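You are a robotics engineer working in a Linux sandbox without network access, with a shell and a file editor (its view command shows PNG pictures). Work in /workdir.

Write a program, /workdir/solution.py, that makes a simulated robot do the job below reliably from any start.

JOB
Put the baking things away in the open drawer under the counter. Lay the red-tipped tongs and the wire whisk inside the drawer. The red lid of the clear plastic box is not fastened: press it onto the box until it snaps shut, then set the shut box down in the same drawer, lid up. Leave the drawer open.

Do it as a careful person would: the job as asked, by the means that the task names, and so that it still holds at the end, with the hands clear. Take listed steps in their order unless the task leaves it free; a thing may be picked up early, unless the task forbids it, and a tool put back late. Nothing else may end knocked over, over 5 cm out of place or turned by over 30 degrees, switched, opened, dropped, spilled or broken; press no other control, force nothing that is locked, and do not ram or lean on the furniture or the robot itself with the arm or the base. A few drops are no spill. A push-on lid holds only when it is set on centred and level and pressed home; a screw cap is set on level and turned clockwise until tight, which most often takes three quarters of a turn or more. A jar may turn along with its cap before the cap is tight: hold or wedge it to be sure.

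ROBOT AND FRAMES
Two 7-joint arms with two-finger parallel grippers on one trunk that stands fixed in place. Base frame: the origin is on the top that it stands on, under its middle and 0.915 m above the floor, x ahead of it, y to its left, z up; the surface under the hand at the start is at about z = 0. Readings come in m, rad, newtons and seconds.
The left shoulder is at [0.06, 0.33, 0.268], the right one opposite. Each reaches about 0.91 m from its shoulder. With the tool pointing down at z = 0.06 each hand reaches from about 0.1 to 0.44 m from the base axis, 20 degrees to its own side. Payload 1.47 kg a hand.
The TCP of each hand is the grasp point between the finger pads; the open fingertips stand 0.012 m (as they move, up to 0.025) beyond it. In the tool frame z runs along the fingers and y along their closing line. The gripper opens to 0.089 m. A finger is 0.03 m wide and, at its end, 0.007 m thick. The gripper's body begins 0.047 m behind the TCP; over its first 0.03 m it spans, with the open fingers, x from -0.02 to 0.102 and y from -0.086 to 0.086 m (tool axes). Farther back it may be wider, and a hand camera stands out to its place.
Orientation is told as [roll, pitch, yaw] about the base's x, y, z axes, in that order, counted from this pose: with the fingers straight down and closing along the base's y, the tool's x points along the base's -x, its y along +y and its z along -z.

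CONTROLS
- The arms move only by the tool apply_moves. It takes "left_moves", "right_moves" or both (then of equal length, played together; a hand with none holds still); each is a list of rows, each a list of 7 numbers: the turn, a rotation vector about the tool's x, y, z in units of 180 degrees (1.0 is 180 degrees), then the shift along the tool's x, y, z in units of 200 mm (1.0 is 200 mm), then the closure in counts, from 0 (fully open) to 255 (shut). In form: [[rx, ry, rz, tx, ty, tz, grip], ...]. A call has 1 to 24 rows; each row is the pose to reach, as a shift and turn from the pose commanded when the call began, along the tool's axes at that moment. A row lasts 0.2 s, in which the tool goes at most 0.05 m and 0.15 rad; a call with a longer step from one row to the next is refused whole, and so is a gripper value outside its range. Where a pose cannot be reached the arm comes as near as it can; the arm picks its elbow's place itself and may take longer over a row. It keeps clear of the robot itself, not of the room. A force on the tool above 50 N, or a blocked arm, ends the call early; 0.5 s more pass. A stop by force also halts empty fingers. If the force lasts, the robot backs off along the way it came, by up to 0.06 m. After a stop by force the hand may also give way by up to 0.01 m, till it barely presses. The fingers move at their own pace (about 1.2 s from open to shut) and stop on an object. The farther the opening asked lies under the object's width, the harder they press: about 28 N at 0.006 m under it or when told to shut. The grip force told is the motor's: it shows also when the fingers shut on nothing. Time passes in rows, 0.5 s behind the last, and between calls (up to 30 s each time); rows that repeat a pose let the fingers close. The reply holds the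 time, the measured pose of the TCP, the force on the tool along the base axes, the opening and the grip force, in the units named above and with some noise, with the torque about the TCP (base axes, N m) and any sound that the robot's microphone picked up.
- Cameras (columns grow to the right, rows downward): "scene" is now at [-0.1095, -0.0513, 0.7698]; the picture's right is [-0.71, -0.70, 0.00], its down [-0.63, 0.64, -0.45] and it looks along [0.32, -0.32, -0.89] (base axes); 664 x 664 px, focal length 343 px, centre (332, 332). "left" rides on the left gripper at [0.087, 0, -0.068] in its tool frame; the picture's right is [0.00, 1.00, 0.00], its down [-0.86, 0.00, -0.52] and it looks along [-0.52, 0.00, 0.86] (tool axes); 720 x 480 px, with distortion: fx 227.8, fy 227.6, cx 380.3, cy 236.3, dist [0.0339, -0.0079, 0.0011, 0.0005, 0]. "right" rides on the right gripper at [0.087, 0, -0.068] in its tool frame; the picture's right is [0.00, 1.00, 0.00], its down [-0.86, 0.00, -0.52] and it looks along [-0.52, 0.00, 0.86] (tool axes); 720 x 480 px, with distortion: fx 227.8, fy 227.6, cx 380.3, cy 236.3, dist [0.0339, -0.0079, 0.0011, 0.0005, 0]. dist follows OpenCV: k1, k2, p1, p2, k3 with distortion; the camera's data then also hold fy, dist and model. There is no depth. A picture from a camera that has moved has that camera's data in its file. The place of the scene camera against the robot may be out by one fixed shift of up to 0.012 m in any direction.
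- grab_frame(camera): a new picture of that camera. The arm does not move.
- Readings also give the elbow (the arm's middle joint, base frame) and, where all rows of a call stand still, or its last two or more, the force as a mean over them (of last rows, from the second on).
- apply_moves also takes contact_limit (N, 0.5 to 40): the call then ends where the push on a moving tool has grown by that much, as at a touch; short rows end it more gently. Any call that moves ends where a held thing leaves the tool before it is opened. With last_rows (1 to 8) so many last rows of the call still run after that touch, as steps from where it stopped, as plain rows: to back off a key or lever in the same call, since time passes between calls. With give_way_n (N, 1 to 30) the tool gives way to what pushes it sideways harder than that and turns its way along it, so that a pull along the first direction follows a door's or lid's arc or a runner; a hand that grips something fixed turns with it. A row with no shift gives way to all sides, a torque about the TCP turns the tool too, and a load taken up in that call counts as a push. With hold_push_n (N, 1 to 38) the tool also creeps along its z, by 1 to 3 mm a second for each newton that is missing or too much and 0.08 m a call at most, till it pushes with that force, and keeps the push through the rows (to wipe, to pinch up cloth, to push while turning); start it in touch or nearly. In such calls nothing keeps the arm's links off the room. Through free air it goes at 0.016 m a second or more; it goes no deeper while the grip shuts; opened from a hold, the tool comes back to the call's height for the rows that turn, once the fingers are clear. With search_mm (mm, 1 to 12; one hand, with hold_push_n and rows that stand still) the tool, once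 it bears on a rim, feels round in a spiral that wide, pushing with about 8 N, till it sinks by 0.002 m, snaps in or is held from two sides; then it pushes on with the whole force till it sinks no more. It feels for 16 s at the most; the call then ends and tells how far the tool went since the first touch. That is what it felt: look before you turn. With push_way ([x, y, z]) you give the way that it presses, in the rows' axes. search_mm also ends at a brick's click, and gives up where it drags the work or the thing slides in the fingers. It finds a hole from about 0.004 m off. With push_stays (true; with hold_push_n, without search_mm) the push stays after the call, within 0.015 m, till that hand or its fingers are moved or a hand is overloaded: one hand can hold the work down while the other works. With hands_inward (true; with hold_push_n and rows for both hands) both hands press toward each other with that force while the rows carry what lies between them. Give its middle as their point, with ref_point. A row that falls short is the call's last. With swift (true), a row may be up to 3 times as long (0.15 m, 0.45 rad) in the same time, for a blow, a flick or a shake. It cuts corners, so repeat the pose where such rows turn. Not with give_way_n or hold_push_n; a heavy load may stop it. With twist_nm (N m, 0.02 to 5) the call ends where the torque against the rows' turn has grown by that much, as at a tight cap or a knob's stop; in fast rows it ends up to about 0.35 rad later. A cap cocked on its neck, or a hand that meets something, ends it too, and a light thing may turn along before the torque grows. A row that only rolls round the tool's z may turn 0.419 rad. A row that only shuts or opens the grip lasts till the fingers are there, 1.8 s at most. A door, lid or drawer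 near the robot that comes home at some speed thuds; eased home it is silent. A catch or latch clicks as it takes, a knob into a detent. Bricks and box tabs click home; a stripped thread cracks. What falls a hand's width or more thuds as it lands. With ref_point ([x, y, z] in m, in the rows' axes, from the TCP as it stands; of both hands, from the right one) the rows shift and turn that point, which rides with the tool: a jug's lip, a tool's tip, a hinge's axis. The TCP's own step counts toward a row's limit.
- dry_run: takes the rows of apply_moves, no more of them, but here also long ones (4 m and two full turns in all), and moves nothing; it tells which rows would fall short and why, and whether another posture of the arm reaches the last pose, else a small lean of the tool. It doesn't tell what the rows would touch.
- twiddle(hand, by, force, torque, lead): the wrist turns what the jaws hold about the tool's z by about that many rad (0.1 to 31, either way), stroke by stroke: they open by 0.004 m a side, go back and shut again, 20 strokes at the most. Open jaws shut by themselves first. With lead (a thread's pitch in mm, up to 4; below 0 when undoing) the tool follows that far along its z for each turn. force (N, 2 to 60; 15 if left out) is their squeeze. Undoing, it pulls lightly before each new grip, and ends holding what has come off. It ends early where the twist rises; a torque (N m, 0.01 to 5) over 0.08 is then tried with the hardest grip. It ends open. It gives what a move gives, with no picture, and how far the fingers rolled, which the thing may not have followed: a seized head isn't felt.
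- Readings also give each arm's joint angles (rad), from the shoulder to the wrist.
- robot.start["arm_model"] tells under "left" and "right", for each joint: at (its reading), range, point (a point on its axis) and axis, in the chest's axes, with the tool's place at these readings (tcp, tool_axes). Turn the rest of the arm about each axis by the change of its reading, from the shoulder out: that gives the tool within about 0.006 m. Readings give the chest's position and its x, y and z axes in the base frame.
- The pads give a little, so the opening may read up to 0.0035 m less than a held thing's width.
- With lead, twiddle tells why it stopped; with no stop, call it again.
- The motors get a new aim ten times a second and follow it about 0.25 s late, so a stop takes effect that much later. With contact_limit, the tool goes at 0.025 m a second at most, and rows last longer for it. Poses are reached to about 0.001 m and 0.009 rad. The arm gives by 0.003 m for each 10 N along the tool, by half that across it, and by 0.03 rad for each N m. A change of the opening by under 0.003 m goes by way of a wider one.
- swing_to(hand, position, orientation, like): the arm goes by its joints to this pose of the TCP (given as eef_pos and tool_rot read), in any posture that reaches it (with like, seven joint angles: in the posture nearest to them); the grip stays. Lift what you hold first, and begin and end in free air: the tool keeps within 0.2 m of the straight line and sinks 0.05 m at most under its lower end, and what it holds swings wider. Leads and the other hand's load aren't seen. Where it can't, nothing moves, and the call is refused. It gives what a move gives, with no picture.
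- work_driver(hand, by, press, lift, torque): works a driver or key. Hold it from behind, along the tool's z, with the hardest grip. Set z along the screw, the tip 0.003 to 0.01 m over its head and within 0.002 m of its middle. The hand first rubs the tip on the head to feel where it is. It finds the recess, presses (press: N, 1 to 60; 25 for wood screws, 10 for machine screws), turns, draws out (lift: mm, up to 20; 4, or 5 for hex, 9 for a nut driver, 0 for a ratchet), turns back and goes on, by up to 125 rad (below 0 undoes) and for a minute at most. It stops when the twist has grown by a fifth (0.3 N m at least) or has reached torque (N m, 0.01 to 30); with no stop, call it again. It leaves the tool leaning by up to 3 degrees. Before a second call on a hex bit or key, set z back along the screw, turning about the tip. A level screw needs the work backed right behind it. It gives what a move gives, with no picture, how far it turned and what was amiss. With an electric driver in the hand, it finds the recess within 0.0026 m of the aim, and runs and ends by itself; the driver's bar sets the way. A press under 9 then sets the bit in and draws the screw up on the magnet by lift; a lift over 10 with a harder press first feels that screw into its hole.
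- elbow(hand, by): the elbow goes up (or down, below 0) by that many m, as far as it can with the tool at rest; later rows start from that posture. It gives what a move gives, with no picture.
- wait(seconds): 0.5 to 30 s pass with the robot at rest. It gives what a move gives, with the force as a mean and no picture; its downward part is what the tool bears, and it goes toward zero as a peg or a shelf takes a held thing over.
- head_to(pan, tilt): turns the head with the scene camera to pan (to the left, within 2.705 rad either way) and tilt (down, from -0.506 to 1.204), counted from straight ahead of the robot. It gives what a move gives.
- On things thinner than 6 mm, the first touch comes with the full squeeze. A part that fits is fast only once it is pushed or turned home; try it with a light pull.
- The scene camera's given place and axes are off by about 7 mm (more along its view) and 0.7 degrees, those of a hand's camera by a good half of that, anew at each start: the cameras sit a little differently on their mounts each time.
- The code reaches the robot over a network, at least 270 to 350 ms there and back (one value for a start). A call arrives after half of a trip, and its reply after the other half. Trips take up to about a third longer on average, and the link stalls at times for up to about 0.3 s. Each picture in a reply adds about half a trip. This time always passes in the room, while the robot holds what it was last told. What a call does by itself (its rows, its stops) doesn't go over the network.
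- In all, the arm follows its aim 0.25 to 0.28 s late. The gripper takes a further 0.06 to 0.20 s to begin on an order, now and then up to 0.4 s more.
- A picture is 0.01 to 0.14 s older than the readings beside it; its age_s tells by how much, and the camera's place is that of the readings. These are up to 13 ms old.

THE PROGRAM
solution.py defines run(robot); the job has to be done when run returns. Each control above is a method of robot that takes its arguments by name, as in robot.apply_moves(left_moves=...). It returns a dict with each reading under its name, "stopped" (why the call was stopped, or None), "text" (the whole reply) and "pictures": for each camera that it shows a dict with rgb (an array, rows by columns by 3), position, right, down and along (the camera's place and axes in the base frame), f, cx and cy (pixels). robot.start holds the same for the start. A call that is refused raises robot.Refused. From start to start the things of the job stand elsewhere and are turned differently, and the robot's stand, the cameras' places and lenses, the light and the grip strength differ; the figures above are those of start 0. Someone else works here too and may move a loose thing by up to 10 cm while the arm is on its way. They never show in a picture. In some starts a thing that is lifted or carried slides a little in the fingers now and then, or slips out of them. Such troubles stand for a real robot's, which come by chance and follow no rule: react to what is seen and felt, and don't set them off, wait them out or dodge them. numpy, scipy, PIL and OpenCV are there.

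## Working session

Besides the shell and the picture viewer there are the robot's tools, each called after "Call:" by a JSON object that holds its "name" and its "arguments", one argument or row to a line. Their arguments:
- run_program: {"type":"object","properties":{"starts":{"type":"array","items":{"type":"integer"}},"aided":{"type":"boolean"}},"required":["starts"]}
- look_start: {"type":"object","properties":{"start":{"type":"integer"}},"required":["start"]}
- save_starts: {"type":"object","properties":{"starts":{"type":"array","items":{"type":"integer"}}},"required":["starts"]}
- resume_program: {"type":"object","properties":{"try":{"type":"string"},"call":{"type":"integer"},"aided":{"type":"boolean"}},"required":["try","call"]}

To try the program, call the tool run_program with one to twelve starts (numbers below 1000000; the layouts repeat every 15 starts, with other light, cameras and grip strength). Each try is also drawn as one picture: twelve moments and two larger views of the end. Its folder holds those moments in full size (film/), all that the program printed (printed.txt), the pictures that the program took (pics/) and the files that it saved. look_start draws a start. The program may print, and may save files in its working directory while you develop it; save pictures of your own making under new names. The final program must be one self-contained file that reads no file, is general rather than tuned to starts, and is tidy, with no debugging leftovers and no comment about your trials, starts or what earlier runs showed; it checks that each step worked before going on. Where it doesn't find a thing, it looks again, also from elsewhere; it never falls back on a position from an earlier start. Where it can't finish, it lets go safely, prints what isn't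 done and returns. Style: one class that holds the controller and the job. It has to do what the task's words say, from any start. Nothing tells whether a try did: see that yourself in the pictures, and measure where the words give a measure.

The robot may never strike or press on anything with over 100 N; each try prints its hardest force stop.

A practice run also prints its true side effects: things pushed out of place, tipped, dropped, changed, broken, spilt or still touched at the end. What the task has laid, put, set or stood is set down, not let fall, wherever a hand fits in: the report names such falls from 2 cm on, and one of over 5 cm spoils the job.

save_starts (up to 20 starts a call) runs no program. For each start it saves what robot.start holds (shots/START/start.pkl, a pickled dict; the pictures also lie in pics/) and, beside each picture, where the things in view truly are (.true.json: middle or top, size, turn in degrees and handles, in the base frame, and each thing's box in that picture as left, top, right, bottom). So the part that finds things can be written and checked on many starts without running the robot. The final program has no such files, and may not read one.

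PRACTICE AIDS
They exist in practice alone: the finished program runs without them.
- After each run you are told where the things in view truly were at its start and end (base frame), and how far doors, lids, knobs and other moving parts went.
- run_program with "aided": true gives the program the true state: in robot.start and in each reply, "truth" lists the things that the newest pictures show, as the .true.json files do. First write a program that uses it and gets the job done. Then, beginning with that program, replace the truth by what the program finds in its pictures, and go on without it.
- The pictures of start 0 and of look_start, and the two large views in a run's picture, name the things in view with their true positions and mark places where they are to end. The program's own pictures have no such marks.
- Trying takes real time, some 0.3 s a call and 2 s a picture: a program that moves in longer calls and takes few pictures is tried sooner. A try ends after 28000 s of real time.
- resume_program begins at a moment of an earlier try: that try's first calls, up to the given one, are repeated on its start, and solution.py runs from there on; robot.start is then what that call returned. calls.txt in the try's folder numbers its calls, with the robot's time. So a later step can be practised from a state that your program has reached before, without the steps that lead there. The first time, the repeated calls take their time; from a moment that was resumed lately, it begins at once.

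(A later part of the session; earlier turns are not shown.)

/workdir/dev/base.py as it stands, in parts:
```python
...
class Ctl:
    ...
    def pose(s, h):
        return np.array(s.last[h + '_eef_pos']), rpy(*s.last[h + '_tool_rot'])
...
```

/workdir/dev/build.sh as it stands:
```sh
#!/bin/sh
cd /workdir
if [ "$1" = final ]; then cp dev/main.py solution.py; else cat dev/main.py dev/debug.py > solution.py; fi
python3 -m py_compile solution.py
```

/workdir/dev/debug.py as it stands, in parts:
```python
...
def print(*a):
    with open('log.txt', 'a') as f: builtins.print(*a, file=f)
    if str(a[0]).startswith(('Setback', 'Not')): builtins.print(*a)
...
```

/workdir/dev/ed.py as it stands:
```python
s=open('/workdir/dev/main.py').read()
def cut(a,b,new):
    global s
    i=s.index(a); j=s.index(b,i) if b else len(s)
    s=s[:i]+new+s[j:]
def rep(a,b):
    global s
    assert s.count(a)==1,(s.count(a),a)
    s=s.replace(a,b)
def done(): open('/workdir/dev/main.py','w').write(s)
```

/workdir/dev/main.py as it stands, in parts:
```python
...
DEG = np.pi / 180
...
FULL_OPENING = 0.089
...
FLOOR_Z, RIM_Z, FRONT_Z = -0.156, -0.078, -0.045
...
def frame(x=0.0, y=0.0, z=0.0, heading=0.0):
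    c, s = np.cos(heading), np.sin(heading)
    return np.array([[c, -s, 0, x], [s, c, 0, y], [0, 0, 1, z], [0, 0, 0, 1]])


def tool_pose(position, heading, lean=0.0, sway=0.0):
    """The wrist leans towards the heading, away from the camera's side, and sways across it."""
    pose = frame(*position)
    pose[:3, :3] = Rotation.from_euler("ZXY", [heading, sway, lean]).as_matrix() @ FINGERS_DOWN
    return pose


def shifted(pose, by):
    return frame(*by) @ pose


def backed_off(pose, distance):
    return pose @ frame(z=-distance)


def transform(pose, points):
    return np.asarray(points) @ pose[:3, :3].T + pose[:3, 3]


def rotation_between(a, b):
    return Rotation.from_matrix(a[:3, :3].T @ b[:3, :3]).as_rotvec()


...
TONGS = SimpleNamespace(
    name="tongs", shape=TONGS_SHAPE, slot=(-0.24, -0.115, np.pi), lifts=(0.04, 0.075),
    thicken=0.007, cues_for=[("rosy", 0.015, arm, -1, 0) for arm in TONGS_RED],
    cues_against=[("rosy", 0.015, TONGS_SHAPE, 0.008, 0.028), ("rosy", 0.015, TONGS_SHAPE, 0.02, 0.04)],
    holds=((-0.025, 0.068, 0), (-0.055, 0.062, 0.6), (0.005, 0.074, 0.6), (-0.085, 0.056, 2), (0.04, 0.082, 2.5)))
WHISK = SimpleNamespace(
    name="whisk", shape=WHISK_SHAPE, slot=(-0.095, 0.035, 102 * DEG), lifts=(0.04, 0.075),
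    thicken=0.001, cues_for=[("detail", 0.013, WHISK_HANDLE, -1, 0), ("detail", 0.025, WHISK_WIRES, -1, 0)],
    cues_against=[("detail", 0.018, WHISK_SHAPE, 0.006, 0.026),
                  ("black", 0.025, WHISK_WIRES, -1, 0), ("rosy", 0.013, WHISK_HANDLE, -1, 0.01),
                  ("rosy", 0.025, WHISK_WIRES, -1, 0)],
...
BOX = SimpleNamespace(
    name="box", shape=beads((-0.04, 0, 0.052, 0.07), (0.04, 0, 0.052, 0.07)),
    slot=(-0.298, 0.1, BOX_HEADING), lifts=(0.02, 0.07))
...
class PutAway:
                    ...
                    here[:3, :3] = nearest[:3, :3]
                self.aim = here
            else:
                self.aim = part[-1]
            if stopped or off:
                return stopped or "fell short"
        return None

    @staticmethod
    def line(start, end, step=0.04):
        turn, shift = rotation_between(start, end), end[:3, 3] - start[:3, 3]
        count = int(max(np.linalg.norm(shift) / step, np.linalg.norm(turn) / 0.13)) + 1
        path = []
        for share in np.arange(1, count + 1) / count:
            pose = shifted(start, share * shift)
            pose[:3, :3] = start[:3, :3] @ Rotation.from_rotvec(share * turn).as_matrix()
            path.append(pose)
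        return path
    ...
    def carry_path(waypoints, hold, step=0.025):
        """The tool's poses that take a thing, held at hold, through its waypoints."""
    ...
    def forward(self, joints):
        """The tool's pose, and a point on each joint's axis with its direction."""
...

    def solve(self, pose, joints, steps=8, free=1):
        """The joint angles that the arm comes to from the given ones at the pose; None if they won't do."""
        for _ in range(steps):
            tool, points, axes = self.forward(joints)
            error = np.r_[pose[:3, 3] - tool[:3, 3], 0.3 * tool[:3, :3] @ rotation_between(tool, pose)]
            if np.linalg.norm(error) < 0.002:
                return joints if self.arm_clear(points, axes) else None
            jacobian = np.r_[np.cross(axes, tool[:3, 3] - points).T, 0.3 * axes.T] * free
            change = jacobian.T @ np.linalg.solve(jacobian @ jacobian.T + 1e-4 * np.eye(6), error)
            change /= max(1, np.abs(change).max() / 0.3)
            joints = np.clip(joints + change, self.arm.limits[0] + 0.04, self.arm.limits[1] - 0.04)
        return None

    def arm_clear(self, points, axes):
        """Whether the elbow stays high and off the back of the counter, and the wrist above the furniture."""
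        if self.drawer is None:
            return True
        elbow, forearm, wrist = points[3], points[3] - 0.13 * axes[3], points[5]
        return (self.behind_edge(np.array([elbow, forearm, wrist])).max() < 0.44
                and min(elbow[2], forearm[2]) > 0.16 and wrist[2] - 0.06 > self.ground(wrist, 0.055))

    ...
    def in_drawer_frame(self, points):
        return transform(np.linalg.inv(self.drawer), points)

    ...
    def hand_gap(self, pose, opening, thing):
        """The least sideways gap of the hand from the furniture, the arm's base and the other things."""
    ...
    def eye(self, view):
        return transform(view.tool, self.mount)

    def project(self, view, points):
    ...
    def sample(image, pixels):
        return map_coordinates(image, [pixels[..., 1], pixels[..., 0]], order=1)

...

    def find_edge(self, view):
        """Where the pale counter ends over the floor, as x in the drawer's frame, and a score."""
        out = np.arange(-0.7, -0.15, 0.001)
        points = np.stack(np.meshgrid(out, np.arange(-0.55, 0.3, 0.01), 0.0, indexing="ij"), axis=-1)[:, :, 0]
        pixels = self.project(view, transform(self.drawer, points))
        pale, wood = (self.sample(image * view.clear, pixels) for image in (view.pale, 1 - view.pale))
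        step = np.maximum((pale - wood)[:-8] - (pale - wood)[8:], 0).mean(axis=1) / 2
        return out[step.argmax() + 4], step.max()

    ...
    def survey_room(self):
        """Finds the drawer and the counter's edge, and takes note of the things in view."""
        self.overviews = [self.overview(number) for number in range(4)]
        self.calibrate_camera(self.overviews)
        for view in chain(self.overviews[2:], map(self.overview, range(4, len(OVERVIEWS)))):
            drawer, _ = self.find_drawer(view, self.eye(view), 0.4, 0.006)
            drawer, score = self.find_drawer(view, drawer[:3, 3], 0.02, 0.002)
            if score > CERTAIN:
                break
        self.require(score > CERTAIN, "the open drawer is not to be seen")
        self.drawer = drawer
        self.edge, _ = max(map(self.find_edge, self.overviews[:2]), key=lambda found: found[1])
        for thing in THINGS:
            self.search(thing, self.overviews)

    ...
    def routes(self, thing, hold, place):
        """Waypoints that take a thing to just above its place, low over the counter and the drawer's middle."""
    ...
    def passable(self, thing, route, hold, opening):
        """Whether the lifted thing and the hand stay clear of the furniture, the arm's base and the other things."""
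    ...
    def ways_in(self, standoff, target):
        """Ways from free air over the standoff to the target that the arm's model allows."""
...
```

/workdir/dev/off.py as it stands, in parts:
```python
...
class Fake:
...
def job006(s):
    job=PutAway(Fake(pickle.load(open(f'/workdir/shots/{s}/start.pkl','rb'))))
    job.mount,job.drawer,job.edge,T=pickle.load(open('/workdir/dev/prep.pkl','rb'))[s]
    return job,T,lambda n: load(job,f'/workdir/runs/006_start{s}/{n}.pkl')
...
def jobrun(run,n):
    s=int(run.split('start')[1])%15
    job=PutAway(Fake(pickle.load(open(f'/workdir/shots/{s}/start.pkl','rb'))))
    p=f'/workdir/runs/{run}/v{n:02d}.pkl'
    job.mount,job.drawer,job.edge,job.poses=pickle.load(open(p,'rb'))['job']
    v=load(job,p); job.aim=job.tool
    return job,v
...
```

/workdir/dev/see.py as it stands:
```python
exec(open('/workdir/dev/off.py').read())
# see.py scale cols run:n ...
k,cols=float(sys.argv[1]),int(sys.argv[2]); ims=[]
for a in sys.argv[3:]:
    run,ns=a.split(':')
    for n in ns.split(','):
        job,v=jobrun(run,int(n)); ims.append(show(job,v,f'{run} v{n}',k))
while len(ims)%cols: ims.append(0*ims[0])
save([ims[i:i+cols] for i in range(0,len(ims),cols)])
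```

```bash
cd /workdir; cat > /tmp/q2.py <<'EOF'
exec(open('/workdir/dev/off.py').read())
Fake.dry_run=lambda s,**k:{'text':'every row is in reach'}
Fake.swing_to=lambda s,**k:{"text":"","stopped":None}
for s in (1,4):
    job,T,ld=job006(s)
    job.overviews=[ld(n) for n in ('survey','survey2','drawer')]
    h=np.arctan2(job.drawer[1,0],job.drawer[0,0])
    job.poses={th.name:np.r_[transform(job.drawer,[*th.slot[:2],FLOOR_Z]),th.slot[2]+h] for th in (TONGS,WHISK)}
    for hd in (-50,-35):
        job.poses['box']=np.array([job.drawer[0,3]+job.edge-0.08,-0.02,0,hd*DEG])
        hold=tool_pose((0.053, 0, 0.0245), 0, 70 * DEG); so=lambda g: shifted(g, -0.07 * g[:3, 2] * [1, 1, 0])
        grasp=frame(*job.poses['box'])@hold
        ways=list(job.ways_in(so(grasp),grasp))
        places=job.places(BOX)
        roomy = [place for place in places if all(job.hand_gap(backed_off(frame(*place) @ hold, back), FULL_OPENING, BOX) > 0.007 for back in (0, 0.06))]
        print(s,hd,len(roomy),[ (job.in_drawer_frame(p[:3])[:2].round(3),round(p[3]/DEG)) for p in roomy[:12]])
        for place in roomy[:12:4]:
            for route in job.routes(BOX,hold,place):
                ok=job.passable(BOX,route,hold,FULL_OPENING)
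                carry = job.carry_path(route, hold) + [backed_off(frame(*place) @ hold, 0.06)]
                q=ways[0].joints; Q=[]
                for p in carry[::2]:
                    q=job.solve(p,q)
                    if q is None: break
                    Q.append(q)
                print('  ',ok,route[1][2],round((route[-1][3]-route[0][3])/DEG),len(Q),len(carry[::2]),np.array(Q)[:,6].min().round(2) if Q else None, Q[-1].round(2) if Q else None)
            break
EOF
python3 /tmp/q2.py
```

```text
1 -50 12 [(array([-0.298,  0.1  ]), -50), (array([-0.298,  0.088]), -50), (array([-0.286,  0.1  ]), -50), (array([-0.286,  0.088]), -50), (array([-0.298,  0.075]), -50), (array([-0.286,  0.075]), -50), (array([-0.273,  0.088]), -50), (array([-0.273,  0.075]), -50), (array([-0.273,  0.062]), -50), (array([-0.26 ,  0.075]), -50), (array([-0.26 ,  0.062]), -50), (array([-0.236,  0.088]), -65)]
   True 0.02 0 6 16 -3.01 [-0.09  0.54 -0.18  2.27  0.62  1.56 -3.01]
   True 0.02 0 6 16 -3.01 [-0.09  0.54 -0.18  2.27  0.62  1.56 -3.01]
   True 0.02 0 6 16 -3.01 [-0.09  0.54 -0.18  2.27  0.62  1.56 -3.01]
   True 0.02 0 6 16 -3.01 [-0.09  0.54 -0.18  2.27  0.62  1.56 -3.01]
   True 0.07 0 9 18 -3.01 [-0.23  0.52 -0.25  2.08  0.45  1.78 -3.01]
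   True 0.07 0 9 18 -3.01 [-0.23  0.52 -0.25  2.08  0.45  1.78 -3.01]
   True 0.07 0 9 18 -3.01 [-0.23  0.52 -0.25  2.08  0.45  1.78 -3.01]
   True 0.07 0 9 18 -3.01 [-0.23  0.52 -0.25  2.08  0.45  1.78 -3.01]
1 -35 12 [(array([-0.298,  0.1  ]), -50), (array([-0.298,  0.088]), -50), (array([-0.286,  0.1  ]), -50), (array([-0.286,  0.088]), -50), (array([-0.298,  0.075]), -50), (array([-0.286,  0.075]), -50), (array([-0.273,  0.088]), -50), (array([-0.273,  0.075]), -50), (array([-0.273,  0.062]), -50), (array([-0.26 ,  0.075]), -50), (array([-0.26 ,  0.062]), -50), (array([-0.236,  0.088]), -65)]
   True 0.02 -15 6 16 -3.01 [ 0.03  0.61 -0.17  2.12  0.5   1.64 -3.01]
   True 0.02 -15 5 16 -2.98 [ 0.08  0.56 -0.14  2.21  0.61  1.57 -2.98]
   True 0.02 -15 6 17 -3.01 [ 0.03  0.61 -0.17  2.12  0.5   1.64 -3.01]
   True 0.02 -15 5 16 -2.99 [ 0.06  0.54 -0.15  2.25  0.65  1.55 -2.99]
   True 0.07 -15 8 18 -3.01 [-0.04  0.52 -0.21  2.06  0.41  1.78 -3.01]
   True 0.07 -15 8 18 -3.01 [-0.06  0.51 -0.23  2.1   0.44  1.77 -3.01]
   True 0.07 -15 8 19 -3.01 [-0.04  0.52 -0.21  2.06  0.41  1.78 -3.01]
   True 0.07 -15 8 18 -3.0 [-0.09  0.48 -0.26  2.16  0.49  1.74 -3.  ]
4 -50 15 [(array([-0.298,  0.1  ]), -50), (array([-0.31,  0.1 ]), -50), (array([-0.298,  0.088]), -50), (array([-0.286,  0.1  ]), -50), (array([-0.31 ,  0.088]), -50), (array([-0.286,  0.088]), -50), (array([-0.298,  0.075]), -50), (array([-0.31 ,  0.075]), -50), (array([-0.286,  0.075]), -50), (array([-0.273,  0.088]), -50), (array([-0.273,  0.075]), -50), (array([-0.273,  0.062]), -50)]
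   True 0.02 0 4 16 -3.01 [ 0.04  0.37 -0.07  2.58  0.82  1.37 -3.01]
   True 0.02 0 4 16 -3.01 [ 0.04  0.37 -0.07  2.58  0.82  1.37 -3.01]
   True 0.02 0 4 16 -3.01 [ 0.04  0.37 -0.07  2.58  0.82  1.37 -3.01]
   True 0.02 0 4 16 -3.01 [ 0.04  0.37 -0.07  2.58  0.82  1.37 -3.01]
   True 0.07 0 7 18 -2.98 [-0.12  0.27 -0.2   2.48  0.55  1.58 -2.98]
   True 0.07 0 7 18 -2.98 [-0.12  0.27 -0.2   2.48  0.55  1.58 -2.98]
   True 0.07 0 7 18 -2.98 [-0.12  0.27 -0.2   2.48  0.55  1.58 -2.98]
   True 0.07 0 7 18 -2.98 [-0.12  0.27 -0.2   2.48  0.55  1.58 -2.98]
4 -35 15 [(array([-0.298,  0.1  ]), -50), (array([-0.31,  0.1 ]), -50), (array([-0.298,  0.088]), -50), (array([-0.286,  0.1  ]), -50), (array([-0.31 ,  0.088]), -50), (array([-0.286,  0.088]), -50), (array([-0.298,  0.075]), -50), (array([-0.31 ,  0.075]), -50), (array([-0.286,  0.075]), -50), (array([-0.273,  0.088]), -50), (array([-0.273,  0.075]), -50), (array([-0.273,  0.062]), -50)]
   True 0.02 -15 4 16 -2.98 [ 0.19  0.46 -0.08  2.41  0.7   1.45 -2.98]
   True 0.02 -15 4 16 -2.99 [ 0.18  0.45 -0.09  2.43  0.71  1.44 -2.99]
   True 0.02 -15 4 17 -2.98 [ 0.19  0.46 -0.08  2.41  0.7   1.45 -2.98]
   True 0.02 -15 4 16 -3.0 [ 0.16  0.43 -0.1   2.47  0.74  1.43 -3.  ]
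   True 0.07 -15 7 18 -3.0 [ 0.04  0.36 -0.19  2.35  0.47  1.65 -3.  ]
   True 0.07 -15 7 18 -3.0 [ 0.02  0.34 -0.21  2.38  0.49  1.64 -3.  ]
   True 0.07 -15 7 19 -3.0 [ 0.04  0.36 -0.19  2.35  0.47  1.65 -3.  ]
   True 0.07 -15 7 18 -3.0 [-0.01  0.31 -0.24  2.43  0.52  1.62 -3.  ]
```

```bash
cd /workdir; python3 - <<'EOF'
exec(open('dev/ed.py').read())
cut("    def solve(self", "    def arm_clear", '''    def solve(self, pose, joints, steps=8, free=1):
        """The joint angles that the arm comes to from the given ones at the pose; None if they won't do."""
        movable = free
        for _ in range(steps):
            tool, points, axes = self.forward(joints)
            error = np.r_[pose[:3, 3] - tool[:3, 3], 0.3 * tool[:3, :3] @ rotation_between(tool, pose)]
            if np.linalg.norm(error) < 0.002:
                return joints if self.arm_clear(points, axes) else None
            jacobian = np.r_[np.cross(axes, tool[:3, 3] - points).T, 0.3 * axes.T] * movable
            change = jacobian.T @ np.linalg.solve(jacobian @ jacobian.T + 1e-4 * np.eye(6), error)
            wished = joints + change / max(1, np.abs(change).max() / 0.3)
            joints = np.clip(wished, self.arm.limits[0] + 0.04, self.arm.limits[1] - 0.04)
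            movable = free * (joints == wished)
        return None

''')
done()
EOF
python3 /tmp/q2.py | cut -c1-150 | head -20
cat > /tmp/e.py <<'EOF'
exec(open('/workdir/dev/off.py').read())
for run in ('009_start0','009_start14','010_start1','010_start2','010_start3','010_start4','010_start5','010_start6'):
    job,_=jobrun(run,5); vs=[jobrun(run,n)[1] for n in (1,2,3,4)]
    print(run,job.drawer[:2,3],np.arctan2(job.drawer[1,0],job.drawer[0,0])/DEG,[tuple(np.round(job.find_edge(v),3)) for v in vs])
EOF
python3 /tmp/e.py | sed 's/np.float64//g'; python3 dev/see.py 0.9 2 010_start4:1,2,3,4 2>&1 | tail -3
```

```text
1 -50 12 [(array([-0.298,  0.1  ]), -50), (array([-0.298,  0.088]), -50), (array([-0.286,  0.1  ]), -50), (array([-0.286,  0.088]), -50), (array([-0.2
   True 0.02 0 16 16 -3.01 [-0.51  1.73  0.02  0.44  0.39  2.13 -2.78]
   True 0.02 0 16 16 -3.01 [-0.51  1.73  0.02  0.44  0.39  2.13 -2.78]
   True 0.02 0 16 16 -3.01 [-0.51  1.73  0.02  0.44  0.39  2.13 -2.78]
   True 0.02 0 16 16 -3.01 [-0.51  1.73  0.02  0.44  0.39  2.13 -2.78]
   True 0.07 0 18 18 -3.01 [-0.49  1.73 -0.04  0.44  0.45  2.13 -2.79]
   True 0.07 0 18 18 -3.01 [-0.49  1.73 -0.04  0.44  0.45  2.13 -2.79]
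   True 0.07 0 18 18 -3.01 [-0.49  1.73 -0.04  0.44  0.45  2.13 -2.79]
   True 0.07 0 18 18 -3.01 [-0.49  1.73 -0.04  0.44  0.45  2.13 -2.79]
1 -35 12 [(array([-0.298,  0.1  ]), -50), (array([-0.298,  0.088]), -50), (array([-0.286,  0.1  ]), -50), (array([-0.286,  0.088]), -50), (array([-0.2
   True 0.02 -15 16 16 -3.01 [-0.52  1.73  0.05  0.45  0.36  2.12 -2.77]
   True 0.02 -15 16 16 -3.01 [-0.51  1.73  0.04  0.45  0.38  2.12 -2.77]
   True 0.02 -15 17 17 -3.01 [-0.52  1.73  0.06  0.45  0.36  2.12 -2.77]
   True 0.02 -15 16 16 -3.01 [-0.51  1.73  0.02  0.44  0.39  2.13 -2.78]
   True 0.07 -15 18 18 -3.01 [-0.51  1.73  0.02  0.44  0.4   2.13 -2.78]
   True 0.07 -15 18 18 -3.01 [-0.5   1.73 -0.01  0.44  0.42  2.13 -2.78]
   True 0.07 -15 19 19 -3.01 [-0.51  1.73  0.02  0.44  0.39  2.13 -2.78]
   True 0.07 -15 18 18 -3.01 [-0.49  1.73 -0.04  0.44  0.45  2.13 -2.79]
4 -50 15 [(array([-0.298,  0.1  ]), -50), (array([-0.31,  0.1 ]), -50), (array([-0.298,  0.088]), -50), (array([-0.286,  0.1  ]), -50), (array([-0.31 
   True 0.02 0 16 16 -3.01 [-0.57  1.39  0.07  1.11  0.28  1.82 -2.89]
009_start0 [ 0.7074 -0.4622] 0.0 [((-0.404), (0.553)), ((-0.405), (0.492)), ((-0.378), (0.483)), ((-0.231), (0.151))]
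009_start14 [ 0.707  -0.4538] 0.0 [((-0.405), (0.51)), ((-0.407), (0.504)), ((-0.379), (0.519)), ((-0.237), (0.145))]
010_start1 [ 0.7082 -0.4638] 0.0 [((-0.407), (0.419)), ((-0.406), (0.512)), ((-0.378), (0.435)), ((-0.228), (0.145))]
010_start2 [ 0.7073 -0.4566] 0.0 [((-0.405), (0.52)), ((-0.406), (0.55)), ((-0.376), (0.349)), ((-0.23), (0.151))]
010_start3 [ 0.7063 -0.4589] 0.0 [((-0.404), (0.518)), ((-0.405), (0.494)), ((-0.375), (0.421)), ((-0.234), (0.145))]
010_start4 [ 0.6593 -0.4593] 1.0 [((-0.418), (0.354)), ((-0.406), (0.311)), ((-0.376), (0.272)), ((-0.172), (0.145))]
010_start5 [ 0.7095 -0.4575] 0.0 [((-0.411), (0.565)), ((-0.407), (0.532)), ((-0.377), (0.548)), ((-0.234), (0.151))]
010_start6 [ 0.6588 -0.4572] 0.0 [((-0.41), (0.53)), ((-0.406), (0.331)), ((-0.37), (0.306)), ((-0.185), (0.157))]
```

View /tmp/m.png

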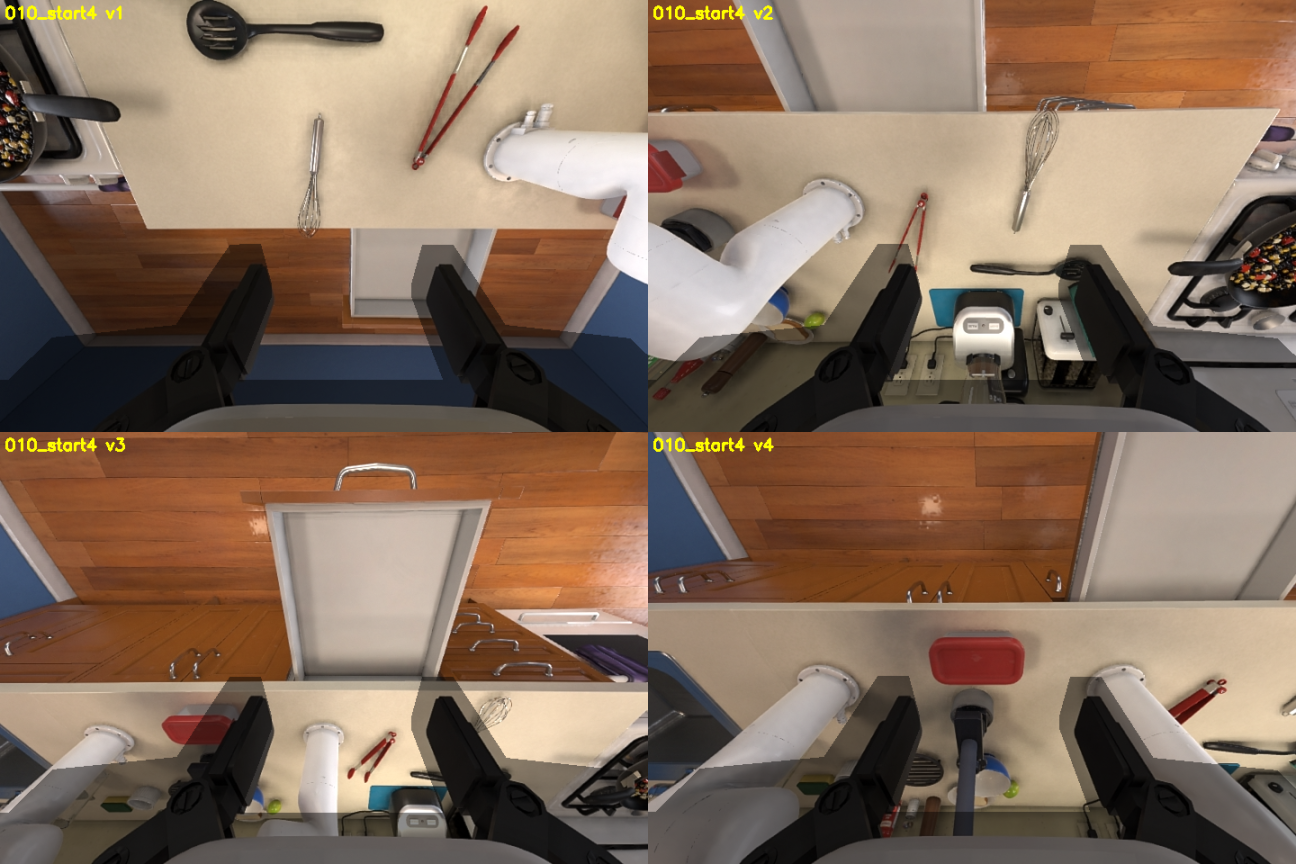

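```bash
cd /workdir; python3 - <<'EOF'
exec(open('dev/ed.py').read())
cut("    def find_edge(self", "    @staticmethod\n    def stencil", '''    def find_edge(self, views, drawer):
        """The drawer's frame turned square to where the pale counter ends over the floor, and x of that edge."""
        out = np.arange(-0.7, -0.15, 0.001)
        points = np.stack(np.meshgrid(out, np.arange(-0.55, 0.3, 0.01), 0.0, indexing="ij"), axis=-1)[:, :, 0]
        found = []
        for turn in np.arange(-2, 2.1, 0.25) * DEG:
            turned, step = drawer @ frame(heading=turn), 0
            for view in views:
                pale = self.sample((2 * view.pale - 1) * view.clear, self.project(view, transform(turned, points)))
                step = step + np.maximum(pale[:-8] - pale[8:], 0).mean(axis=1)
            found.append((step.max(), turned, out[step.argmax() + 4]))
        return max(found, key=lambda entry: entry[0])[1:]

''')
rep('''        self.drawer = drawer
        self.edge, _ = max(map(self.find_edge, self.overviews[:2]), key=lambda found: found[1])
''','''        self.drawer, self.edge = self.find_edge(self.overviews[:2], drawer)
''')
done()
EOF
cat > /tmp/e.py <<'EOF'
exec(open('/workdir/dev/off.py').read())
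for run in ('009_start0','009_start14','010_start1','010_start2','010_start3','010_start4','010_start5','010_start6'):
    job,_=jobrun(run,5); vs=[jobrun(run,n)[1] for n in (1,2,3,4)]
    d,e=job.find_edge(vs[:2],job.drawer)
    print(run,job.drawer[:2,3],np.arctan2(d[1,0],d[0,0])/DEG,round(e,3),transform(d,[e,0,0]))
EOF
python3 /tmp/e.py; python3 /tmp/p.py
sed -i "s|w {s.opening:.4f}\")\$|w {s.opening:.4f} q {s.joints.round(2)}\")|" dev/debug.py; tail -3 dev/debug.py; dev/build.sh
```

```text
009_start0 [ 0.7074 -0.4622] 0.0 -0.404 [ 0.3034 -0.4622  0.    ]
009_start14 [ 0.707  -0.4538] 0.0 -0.406 [ 0.301  -0.4538  0.    ]
010_start1 [ 0.7082 -0.4638] -0.5 -0.405 [ 0.3032 -0.4602  0.    ]
010_start2 [ 0.7073 -0.4566] 0.0 -0.406 [ 0.3013 -0.4566  0.    ]
010_start3 [ 0.7063 -0.4589] 0.0 -0.404 [ 0.3023 -0.4589  0.    ]
010_start4 [ 0.6593 -0.4593] -3.3914929054055656e-17 -0.409 [ 0.2503 -0.4593  0.    ]
010_start5 [ 0.7095 -0.4575] 0.0 -0.41 [ 0.2995 -0.4575  0.    ]
010_start6 [ 0.6588 -0.4572] 0.0 -0.408 [ 0.2508 -0.4572  0.    ]
0 tongs #0/250 hold [-0.025  0.     0.027] side -0 lean 0 sway 0 lift 0.04 n8 turn -13 [-0.24  -0.115] -180 1.1s
0 whisk #0/144 hold [-0.045  0.     0.032] side -0 lean 30 sway 0 lift 0.04 n8 turn -103 [-0.095  0.035] 102 0.9s
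0 box #0/1 hold [0.053 0.    0.024] side -0 lean 70 sway 0 lift 0.02 n8 turn 0 [-0.298  0.1  ] -50 0.3s
1 tongs #0/250 hold [-0.025  0.     0.027] side 180 lean 0 sway 0 lift 0.04 n8 turn -174 [-0.24  -0.115] 180 1.1s
1 whisk #0/233 hold [-0.055  0.     0.027] side 180 lean 0 sway 0 lift 0.04 n8 turn 152 [-0.095  0.035] 102 0.9s
1 box #0/1 hold [0.053 0.    0.024] side -0 lean 70 sway 0 lift 0.02 n8 turn 0 [-0.298  0.1  ] -50 0.3s
4 tongs #0/250 hold [-0.035  0.     0.032] side 180 lean 30 sway 0 lift 0.04 n8 turn 23 [-0.24  -0.115] -180 1.0s
4 whisk #0/233 hold [-0.055  0.     0.027] side 180 lean 0 sway 0 lift 0.04 n8 turn 111 [-0.095  0.035] 102 1.0s
4 box #0/1 hold [0.053 0.    0.024] side -0 lean 70 sway 0 lift 0.02 n8 turn -0 [-0.298  0.1  ] -50 0.3s
5 tongs #0/183 hold [-0.035  0.     0.032] side 180 lean 30 sway 0 lift 0.04 n8 turn -14 [-0.24  -0.115] 180 1.0s
5 whisk #0/233 hold [-0.055  0.     0.027] side 180 lean 0 sway 0 lift 0.04 n8 turn 157 [-0.095  0.035] 102 1.0s
5 box #0/1 hold [0.053 0.    0.024] side -0 lean 70 sway 0 lift 0.02 n8 turn 0 [-0.298  0.1  ] -50 0.3s
6 tongs #0/245 hold [-0.025  0.     0.027] side -0 lean 0 sway 0 lift 0.04 n8 turn 143 [-0.24  -0.115] -180 1.1s
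6 whisk #0/233 hold [-0.055  0.     0.027] side -0 lean 0 sway 0 lift 0.04 n8 turn -60 [-0.095  0.035] 102 1.1s
6 box #0/1 hold [0.053 0.    0.024] side -0 lean 70 sway 0 lift 0.02 n8 turn -0 [-0.298  0.1  ] -50 0.3s
8 tongs #0/250 hold [-0.025  0.     0.027] side 180 lean 0 sway 0 lift 0.075 n8 turn -21 [-0.24  -0.115] -180 1.2s
8 whisk #0/144 hold [-0.045  0.     0.032] side -0 lean 30 sway 0 lift 0.04 n8 turn 143 [-0.095  0.035] 102 1.0s
8 box #0/1 hold [0.053 0.    0.024] side -0 lean 70 sway 0 lift 0.02 n8 turn 0 [-0.298  0.1  ] -50 0.3s
10 tongs #0/250 hold [-0.029  0.     0.031] side 180 lean 15 sway 0 lift 0.04 n8 turn 14 [-0.24  -0.115] -180 1.1s
10 whisk #0/233 hold [-0.055  0.     0.027] side -0 lean 0 sway 0 lift 0.04 n8 turn -14 [-0.095  0.035] 102 1.0s
10 box #0/1 hold [0.053 0.    0.024] side -0 lean 70 sway 0 lift 0.02 n8 turn 0 [-0.298  0.1  ] -50 0.3s
14 tongs #0/236 hold [-0.025 -0.002  0.03 ] side -0 lean 0 sway 8 lift 0.075 n8 turn 181 [-0.24  -0.115] -180 1.2s
14 whisk #0/127 hold [-0.045  0.     0.032] side -0 lean 30 sway 0 lift 0.04 n8 turn -172 [-0.095  0.035] 102 0.9s
14 box #0/1 hold [0.053 0.    0.024] side -0 lean 70 sway 0 lift 0.02 n8 turn -0 [-0.298  0.1  ] -50 0.3s
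_wrap('take', lambda s, a, k, r: f"width {s.opening:.4f} q {s.joints.round(1)}")
_wrap('feel', lambda s, a, k, r: f"{'touch' if r else 'free'} z {s.tool[2,3]:.4f} short {np.linalg.norm((s.tool-a[0])[:3,3])*1000:.1f} w {s.opening:.4f} q {s.joints.round(2)}")
_wrap('follow', lambda s, a, k, r: f"fell short {s.tool[:3,3]} q {s.joints.round(2)}" if r == 'fell short' else None)
```

Call:
{"name": "run_program", "arguments": {
  "starts": [2,4,7,9,11,12,13],
  "aided": true
}}

```text
start 2: the program ran to its end; ended at 233 s after 106 calls; force stops 0; side effects: none; picture: runs/013_start2/film.png
truly, at the start (base frame, m): tongs middle [-0.033, -0.556, 0.015], turned -14.0 degrees; narrow cupboard drawer inside top [0.462, -0.46, -0.156], turned 90.0 degrees; whisk middle [0.095, -0.663, 0.027], turned 180.0 degrees; food box middle [0.22, -0.02, 0.03], turned 90.0 degrees; lid middle [0.22, -0.02, 0.061], turned 90.0 degrees
truly, at the end (base frame, m): tongs middle [0.462, -0.587, -0.141], turned 178.0 degrees; narrow cupboard drawer inside top [0.462, -0.46, -0.156], turned 90.0 degrees; whisk middle [0.617, -0.445, -0.13], turned 102.0 degrees; lid middle [0.409, -0.358, -0.097], turned 130.0 degrees; narrow cupboard drawer middle [0.527, -0.46, -0.137], slid to 0.475 (shut 0.0, open 0.475)
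truly, parts that move: blender power key slides from 0 (shut) to 2 (open) mm: -0 at the start, -0 to -0 on the way, -0 at the end; blender pulse key slides from 0 (shut) to 2 (open) mm: -0 at the start, -0 to -0 on the way, -0 at the end; browning dial turns from 0 (shut) to 240 (open) degrees: 100 at the start, 100 to 100 on the way, 100 at the end; toaster lever slides from 0 (shut) to 58 (open) mm: -0 at the start, -0 to -0 on the way, -0 at the end; narrow cupboard drawer slides from 0 (shut) to 475 (open) mm: 475 at the start, 475 to 475 on the way, 475 at the end; narrow cupboard door turns from 0 (shut) to 108 (open) degrees: 0 at the start, 0 to 0 on the way, 0 at the end; top drawer slides from 0 (shut) to 475 (open) mm: 0 at the start, 0 to 0 on the way, 0 at the end; left wide cupboard door turns from 0 (shut) to 108 (open) degrees: 0 at the start, 0 to 0 on the way, 0 at the end
Setback while trying to lay the whisk in the drawer: the whisk slipped out of the fingers.

start 4: the program ran to its end; ended at 206 s after 90 calls; force stops 0; side effects: none; picture: runs/013_start4/film.png
truly, at the start (base frame, m): tongs middle [-0.049, -0.502, 0.015], turned 157.0 degrees; narrow cupboard drawer inside top [0.412, -0.46, -0.156], turned 90.0 degrees; whisk middle [0.119, -0.773, 0.027], turned -9.0 degrees; food box middle [0.17, -0.02, 0.03], turned 90.0 degrees; lid middle [0.17, -0.02, 0.061], turned 90.0 degrees; narrow cupboard drawer middle [0.478, -0.46, -0.137], slid to 0.475 (shut 0.0, open 0.475)
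truly, at the end (base frame, m): tongs middle [0.42, -0.594, -0.141], turned -180.0 degrees; narrow cupboard drawer inside top [0.412, -0.46, -0.156], turned 90.0 degrees; whisk middle [0.566, -0.441, -0.13], turned 101.0 degrees; lid middle [0.362, -0.363, -0.097], turned 130.0 degrees; narrow cupboard drawer middle [0.478, -0.46, -0.137], slid to 0.475 (shut 0.0, open 0.475)
truly, parts that move: narrow cupboard drawer slides from 0 (shut) to 475 (open) mm: 475 at the start, 475 to 475 on the way, 475 at the end; blender pulse key slides from 0 (shut) to 2 (open) mm: -0 at the start, -0 to -0 on the way, -0 at the end; blender power key slides from 0 (shut) to 2 (open) mm: -0 at the start, -0 to -0 on the way, -0 at the end; browning dial turns from 0 (shut) to 240 (open) degrees: 100 at the start, 100 to 100 on the way, 100 at the end; top drawer slides from 0 (shut) to 475 (open) mm: 0 at the start, 0 to 0 on the way, 0 at the end; left wide cupboard door turns from 0 (shut) to 108 (open) degrees: 0 at the start, 0 to 0 on the way, 0 at the end; narrow cupboard door turns from 0 (shut) to 108 (open) degrees: 0 at the start, 0 to 0 on the way, 0 at the end

start 7: the program ran to its end; ended at 899 s after 446 calls; force stops 0; side effects: none; picture: runs/013_start7/film.png
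truly, at the start (base frame, m): tongs middle [0.001, -0.481, 0.015], turned -169.0 degrees; narrow cupboard drawer inside top [0.462, -0.46, -0.156], turned 90.0 degrees; whisk middle [0.114, -0.696, 0.027], turned 75.0 degrees; food box middle [0.22, -0.02, 0.03], turned 90.0 degrees; lid middle [0.22, -0.02, 0.061], turned 90.0 degrees; narrow cupboard drawer middle [0.528, -0.46, -0.137], slid to 0.475 (shut 0.0, open 0.475)
truly, at the end (base frame, m): tongs middle [0.286, -0.499, 0.01], turned -175.0 degrees; narrow cupboard drawer inside top [0.462, -0.46, -0.156], turned 90.0 degrees; whisk middle [0.616, -0.421, -0.13], turned 101.0 degrees; food box middle [0.217, -0.009, 0.03], turned 130.0 degrees; lid middle [0.217, -0.009, 0.059], turned 130.0 degrees; cereal bowl middle [-0.195, -0.025, 0.034], turned 90.0 degrees
truly, parts that move: narrow cupboard drawer slides from 0 (shut) to 475 (open) mm: 475 at the start, 475 to 475 on the way, 475 at the end; blender power key slides from 0 (shut) to 2 (open) mm: -0 at the start, -0 to -0 on the way, -0 at the end; blender pulse key slides from 0 (shut) to 2 (open) mm: -0 at the start, -0 to -0 on the way, -0 at the end; browning dial turns from 0 (shut) to 240 (open) degrees: 100 at the start, 100 to 100 on the way, 100 at the end; top drawer slides from 0 (shut) to 475 (open) mm: 0 at the start, 0 to 0 on the way, 0 at the end
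Setback while trying to lay the tongs in the drawer: the way of the tongs into the drawer was blocked.
Setback while trying to lay the tongs in the drawer: the tongs could not be seen from close by.
Setback while trying to lay the tongs in the drawer: the tongs could not be seen from close by.
Setback while trying to set the box in the drawer: there is no way to take the box.
Setback while trying to set the box in the drawer: there is no way to take the box.
Setback while trying to set the box in the drawer: there is no way to take the box.
Setback while trying to set the box in the drawer: there is no way to take the box.
Setback while trying to set the box in the drawer: there is no way to take the box.
Setback while trying to set the box in the drawer: there is no way to take the box.
Not done: set the box in the drawer.

start 9: the program ran to its end; ended at 231 s after 106 calls; force stops 0; side effects: none; picture: runs/013_start9/film.png
truly, at the start (base frame, m): tongs middle [0.111, -0.504, 0.015], turned 5.0 degrees; narrow cupboard drawer inside top [0.462, -0.46, -0.156], turned 90.0 degrees; whisk middle [0.098, -0.855, 0.027], turned 150.0 degrees; food box middle [0.22, -0.02, 0.03], turned 90.0 degrees; black slotted spoon middle [-0.1, -0.805, 0.015], turned -90.0 degrees; lid middle [0.22, -0.02, 0.061], turned 90.0 degrees; blender power key middle [-0.231, -0.7, 0.096], slid to -0.0 (shut 0.0, open 0.002); blender pulse key middle [-0.231, -0.64, 0.096], slid to -0.0 (shut 0.0, open 0.002); browning dial middle [-0.229, -0.862, 0.049], turned to 100.0 degrees (shut 0.0, open 240.0); blender jar middle [-0.331, -0.645, 0.257], turned 90.0 degrees; open bag of shredded cheese middle [-0.186, -0.988, 0.095], turned 88.0 degrees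; blender base middle [-0.297, -0.67, 0.082], turned 90.0 degrees
truly, at the end (base frame, m): tongs middle [0.461, -0.59, -0.141], turned 179.0 degrees; narrow cupboard drawer inside top [0.462, -0.46, -0.156], turned 90.0 degrees; whisk middle [0.611, -0.428, -0.13], turned 101.0 degrees; lid middle [0.408, -0.36, -0.096], turned 131.0 degrees; narrow cupboard drawer middle [0.527, -0.46, -0.137], slid to 0.475 (shut 0.0, open 0.475)
truly, parts that move: blender power key slides from 0 (shut) to 2 (open) mm: -0 at the start, -0 to -0 on the way, -0 at the end; blender pulse key slides from 0 (shut) to 2 (open) mm: -0 at the start, -0 to -0 on the way, -0 at the end; browning dial turns from 0 (shut) to 240 (open) degrees: 100 at the start, 100 to 100 on the way, 100 at the end; narrow cupboard drawer slides from 0 (shut) to 475 (open) mm: 475 at the start, 475 to 475 on the way, 475 at the end; top drawer slides from 0 (shut) to 475 (open) mm: 0 at the start, 0 to 0 on the way, 0 at the end; second drawer slides from 0 (shut) to 475 (open) mm: 0 at the start, 0 to 0 on the way, 0 at the end; left wide cupboard door turns from 0 (shut) to 108 (open) degrees: 0 at the start, 0 to 0 on the way, 0 at the end; narrow cupboard door turns from 0 (shut) to 108 (open) degrees: 0 at the start, 0 to 0 on the way, 0 at the end
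Setback while trying to lay the tongs in the drawer: the hand met something at the tongs.

start 11: the program ran to its end; ended at 236 s after 106 calls; force stops 0; side effects: none; picture: runs/013_start11/film.png
truly, at the start (base frame, m): tongs middle [0.025, -0.507, 0.015], turned -173.0 degrees; narrow cupboard drawer inside top [0.462, -0.46, -0.156], turned 90.0 degrees; whisk middle [0.095, -0.663, 0.027], turned 180.0 degrees; food box middle [0.22, -0.02, 0.03], turned 90.0 degrees; lid middle [0.22, -0.02, 0.061], turned 90.0 degrees; black slotted spoon middle [-0.1, -0.805, 0.015], turned -90.0 degrees; blender power key middle [-0.231, -0.7, 0.096], slid to -0.0 (shut 0.0, open 0.002); blender pulse key middle [-0.231, -0.64, 0.096], slid to -0.0 (shut 0.0, open 0.002); browning dial middle [-0.229, -0.862, 0.049], turned to 100.0 degrees (shut 0.0, open 240.0); open bag of shredded cheese middle [-0.186, -0.988, 0.095], turned 88.0 degrees; blender base middle [-0.297, -0.67, 0.082], turned 90.0 degrees
truly, at the end (base frame, m): tongs middle [0.468, -0.589, -0.141], turned 179.0 degrees; narrow cupboard drawer inside top [0.462, -0.46, -0.156], turned 90.0 degrees; whisk middle [0.611, -0.423, -0.13], turned 102.0 degrees; lid middle [0.41, -0.361, -0.097], turned 130.0 degrees; narrow cupboard drawer middle [0.527, -0.46, -0.137], slid to 0.475 (shut 0.0, open 0.475)
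truly, parts that move: blender power key slides from 0 (shut) to 2 (open) mm: -0 at the start, -0 to -0 on the way, -0 at the end; blender pulse key slides from 0 (shut) to 2 (open) mm: -0 at the start, -0 to -0 on the way, -0 at the end; browning dial turns from 0 (shut) to 240 (open) degrees: 100 at the start, 100 to 100 on the way, 100 at the end; narrow cupboard drawer slides from 0 (shut) to 475 (open) mm: 475 at the start, 475 to 475 on the way, 475 at the end; narrow cupboard door turns from 0 (shut) to 108 (open) degrees: 0 at the start, 0 to 0 on the way, 0 at the end; left wide cupboard door turns from 0 (shut) to 108 (open) degrees: 0 at the start, 0 to 0 on the way, 0 at the end
Setback while trying to lay the tongs in the drawer: the tongs slipped out of the fingers.

start 12: the program ran to its end; ended at 229 s after 104 calls; force stops 0; side effects: none; picture: runs/013_start12/film.png
truly, at the start (base frame, m): tongs middle [0.083, -0.504, 0.015], turned -180.0 degrees; narrow cupboard drawer inside top [0.462, -0.46, -0.156], turned 90.0 degrees; whisk middle [0.14, -0.801, 0.027], turned 113.0 degrees; food box middle [0.22, -0.02, 0.03], turned 90.0 degrees; lid middle [0.22, -0.02, 0.061], turned 90.0 degrees; black slotted spoon middle [-0.1, -0.805, 0.015], turned -90.0 degrees; blender power key middle [-0.231, -0.7, 0.096], slid to -0.0 (shut 0.0, open 0.002); blender pulse key middle [-0.231, -0.64, 0.096], slid to -0.0 (shut 0.0, open 0.002); browning dial middle [-0.229, -0.862, 0.049], turned to 100.0 degrees (shut 0.0, open 240.0); blender jar middle [-0.331, -0.645, 0.257], turned 90.0 degrees; open bag of shredded cheese middle [-0.186, -0.988, 0.095], turned 88.0 degrees; blender base middle [-0.297, -0.67, 0.082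], turned 90.0 degrees
truly, at the end (base frame, m): tongs middle [0.473, -0.589, -0.141], turned 180.0 degrees; narrow cupboard drawer inside top [0.462, -0.46, -0.156], turned 90.0 degrees; whisk middle [0.618, -0.44, -0.13], turned 101.0 degrees; lid middle [0.415, -0.36, -0.097], turned 130.0 degrees; narrow cupboard drawer middle [0.527, -0.46, -0.137], slid to 0.4749 (shut 0.0, open 0.475)
truly, parts that move: blender power key slides from 0 (shut) to 2 (open) mm: -0 at the start, -0 to -0 on the way, -0 at the end; blender pulse key slides from 0 (shut) to 2 (open) mm: -0 at the start, -0 to -0 on the way, -0 at the end; browning dial turns from 0 (shut) to 240 (open) degrees: 100 at the start, 100 to 100 on the way, 100 at the end; narrow cupboard drawer slides from 0 (shut) to 475 (open) mm: 475 at the start, 474.9 to 475 on the way, 474.9 at the end; narrow cupboard door turns from 0 (shut) to 108 (open) degrees: 0 at the start, 0 to 0 on the way, 0 at the end; top drawer slides from 0 (shut) to 475 (open) mm: 0 at the start, 0 to 0 on the way, 0 at the end; left wide cupboard door turns from 0 (shut) to 108 (open) degrees: 0 at the start, 0 to 0 on the way, 0 at the end
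Setback while trying to lay the tongs in the drawer: the fingers shut beside the tongs.

start 13: the program ran to its end; ended at 210 s after 91 calls; force stops 0; side effects: none; picture: runs/013_start13/film.png
truly, at the start (base frame, m): tongs middle [0.088, -0.469, 0.015], turned 23.0 degrees; narrow cupboard drawer inside top [0.462, -0.46, -0.156], turned 90.0 degrees; whisk middle [0.095, -0.663, 0.027], turned 180.0 degrees; food box middle [0.22, -0.02, 0.03], turned 90.0 degrees; lid middle [0.22, -0.02, 0.061], turned 90.0 degrees; black slotted spoon middle [-0.1, -0.805, 0.015], turned -90.0 degrees; blender power key middle [-0.231, -0.7, 0.096], slid to -0.0 (shut 0.0, open 0.002); blender pulse key middle [-0.231, -0.64, 0.096], slid to -0.0 (shut 0.0, open 0.002); blender jar middle [-0.331, -0.645, 0.257], turned 90.0 degrees; browning dial middle [-0.229, -0.862, 0.049], turned to 100.0 degrees (shut 0.0, open 240.0); open bag of shredded cheese middle [-0.186, -0.988, 0.095], turned 88.0 degrees; blender base middle [-0.297, -0.67, 0.082], turned 90.0 degrees
truly, at the end (base frame, m): tongs middle [0.471, -0.589, -0.141], turned 178.0 degrees; narrow cupboard drawer inside top [0.462, -0.46, -0.156], turned 90.0 degrees; whisk middle [0.615, -0.422, -0.13], turned 101.0 degrees; lid middle [0.415, -0.359, -0.097], turned 130.0 degrees; narrow cupboard drawer middle [0.527, -0.46, -0.137], slid to 0.475 (shut 0.0, open 0.475)
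truly, parts that move: blender power key slides from 0 (shut) to 2 (open) mm: -0 at the start, -0 to -0 on the way, -0 at the end; blender pulse key slides from 0 (shut) to 2 (open) mm: -0 at the start, -0 to -0 on the way, -0 at the end; browning dial turns from 0 (shut) to 240 (open) degrees: 100 at the start, 100 to 100 on the way, 100 at the end; narrow cupboard drawer slides from 0 (shut) to 475 (open) mm: 475 at the start, 475 to 475 on the way, 475 at the end; second drawer slides from 0 (shut) to 475 (open) mm: 0 at the start, 0 to 0 on the way, 0 at the end; left wide cupboard door turns from 0 (shut) to 108 (open) degrees: 0 at the start, 0 to 0 on the way, 0 at the end; narrow cupboard door turns from 0 (shut) to 108 (open) degrees: 0 at the start, 0 to 0 on the way, 0 at the end
```

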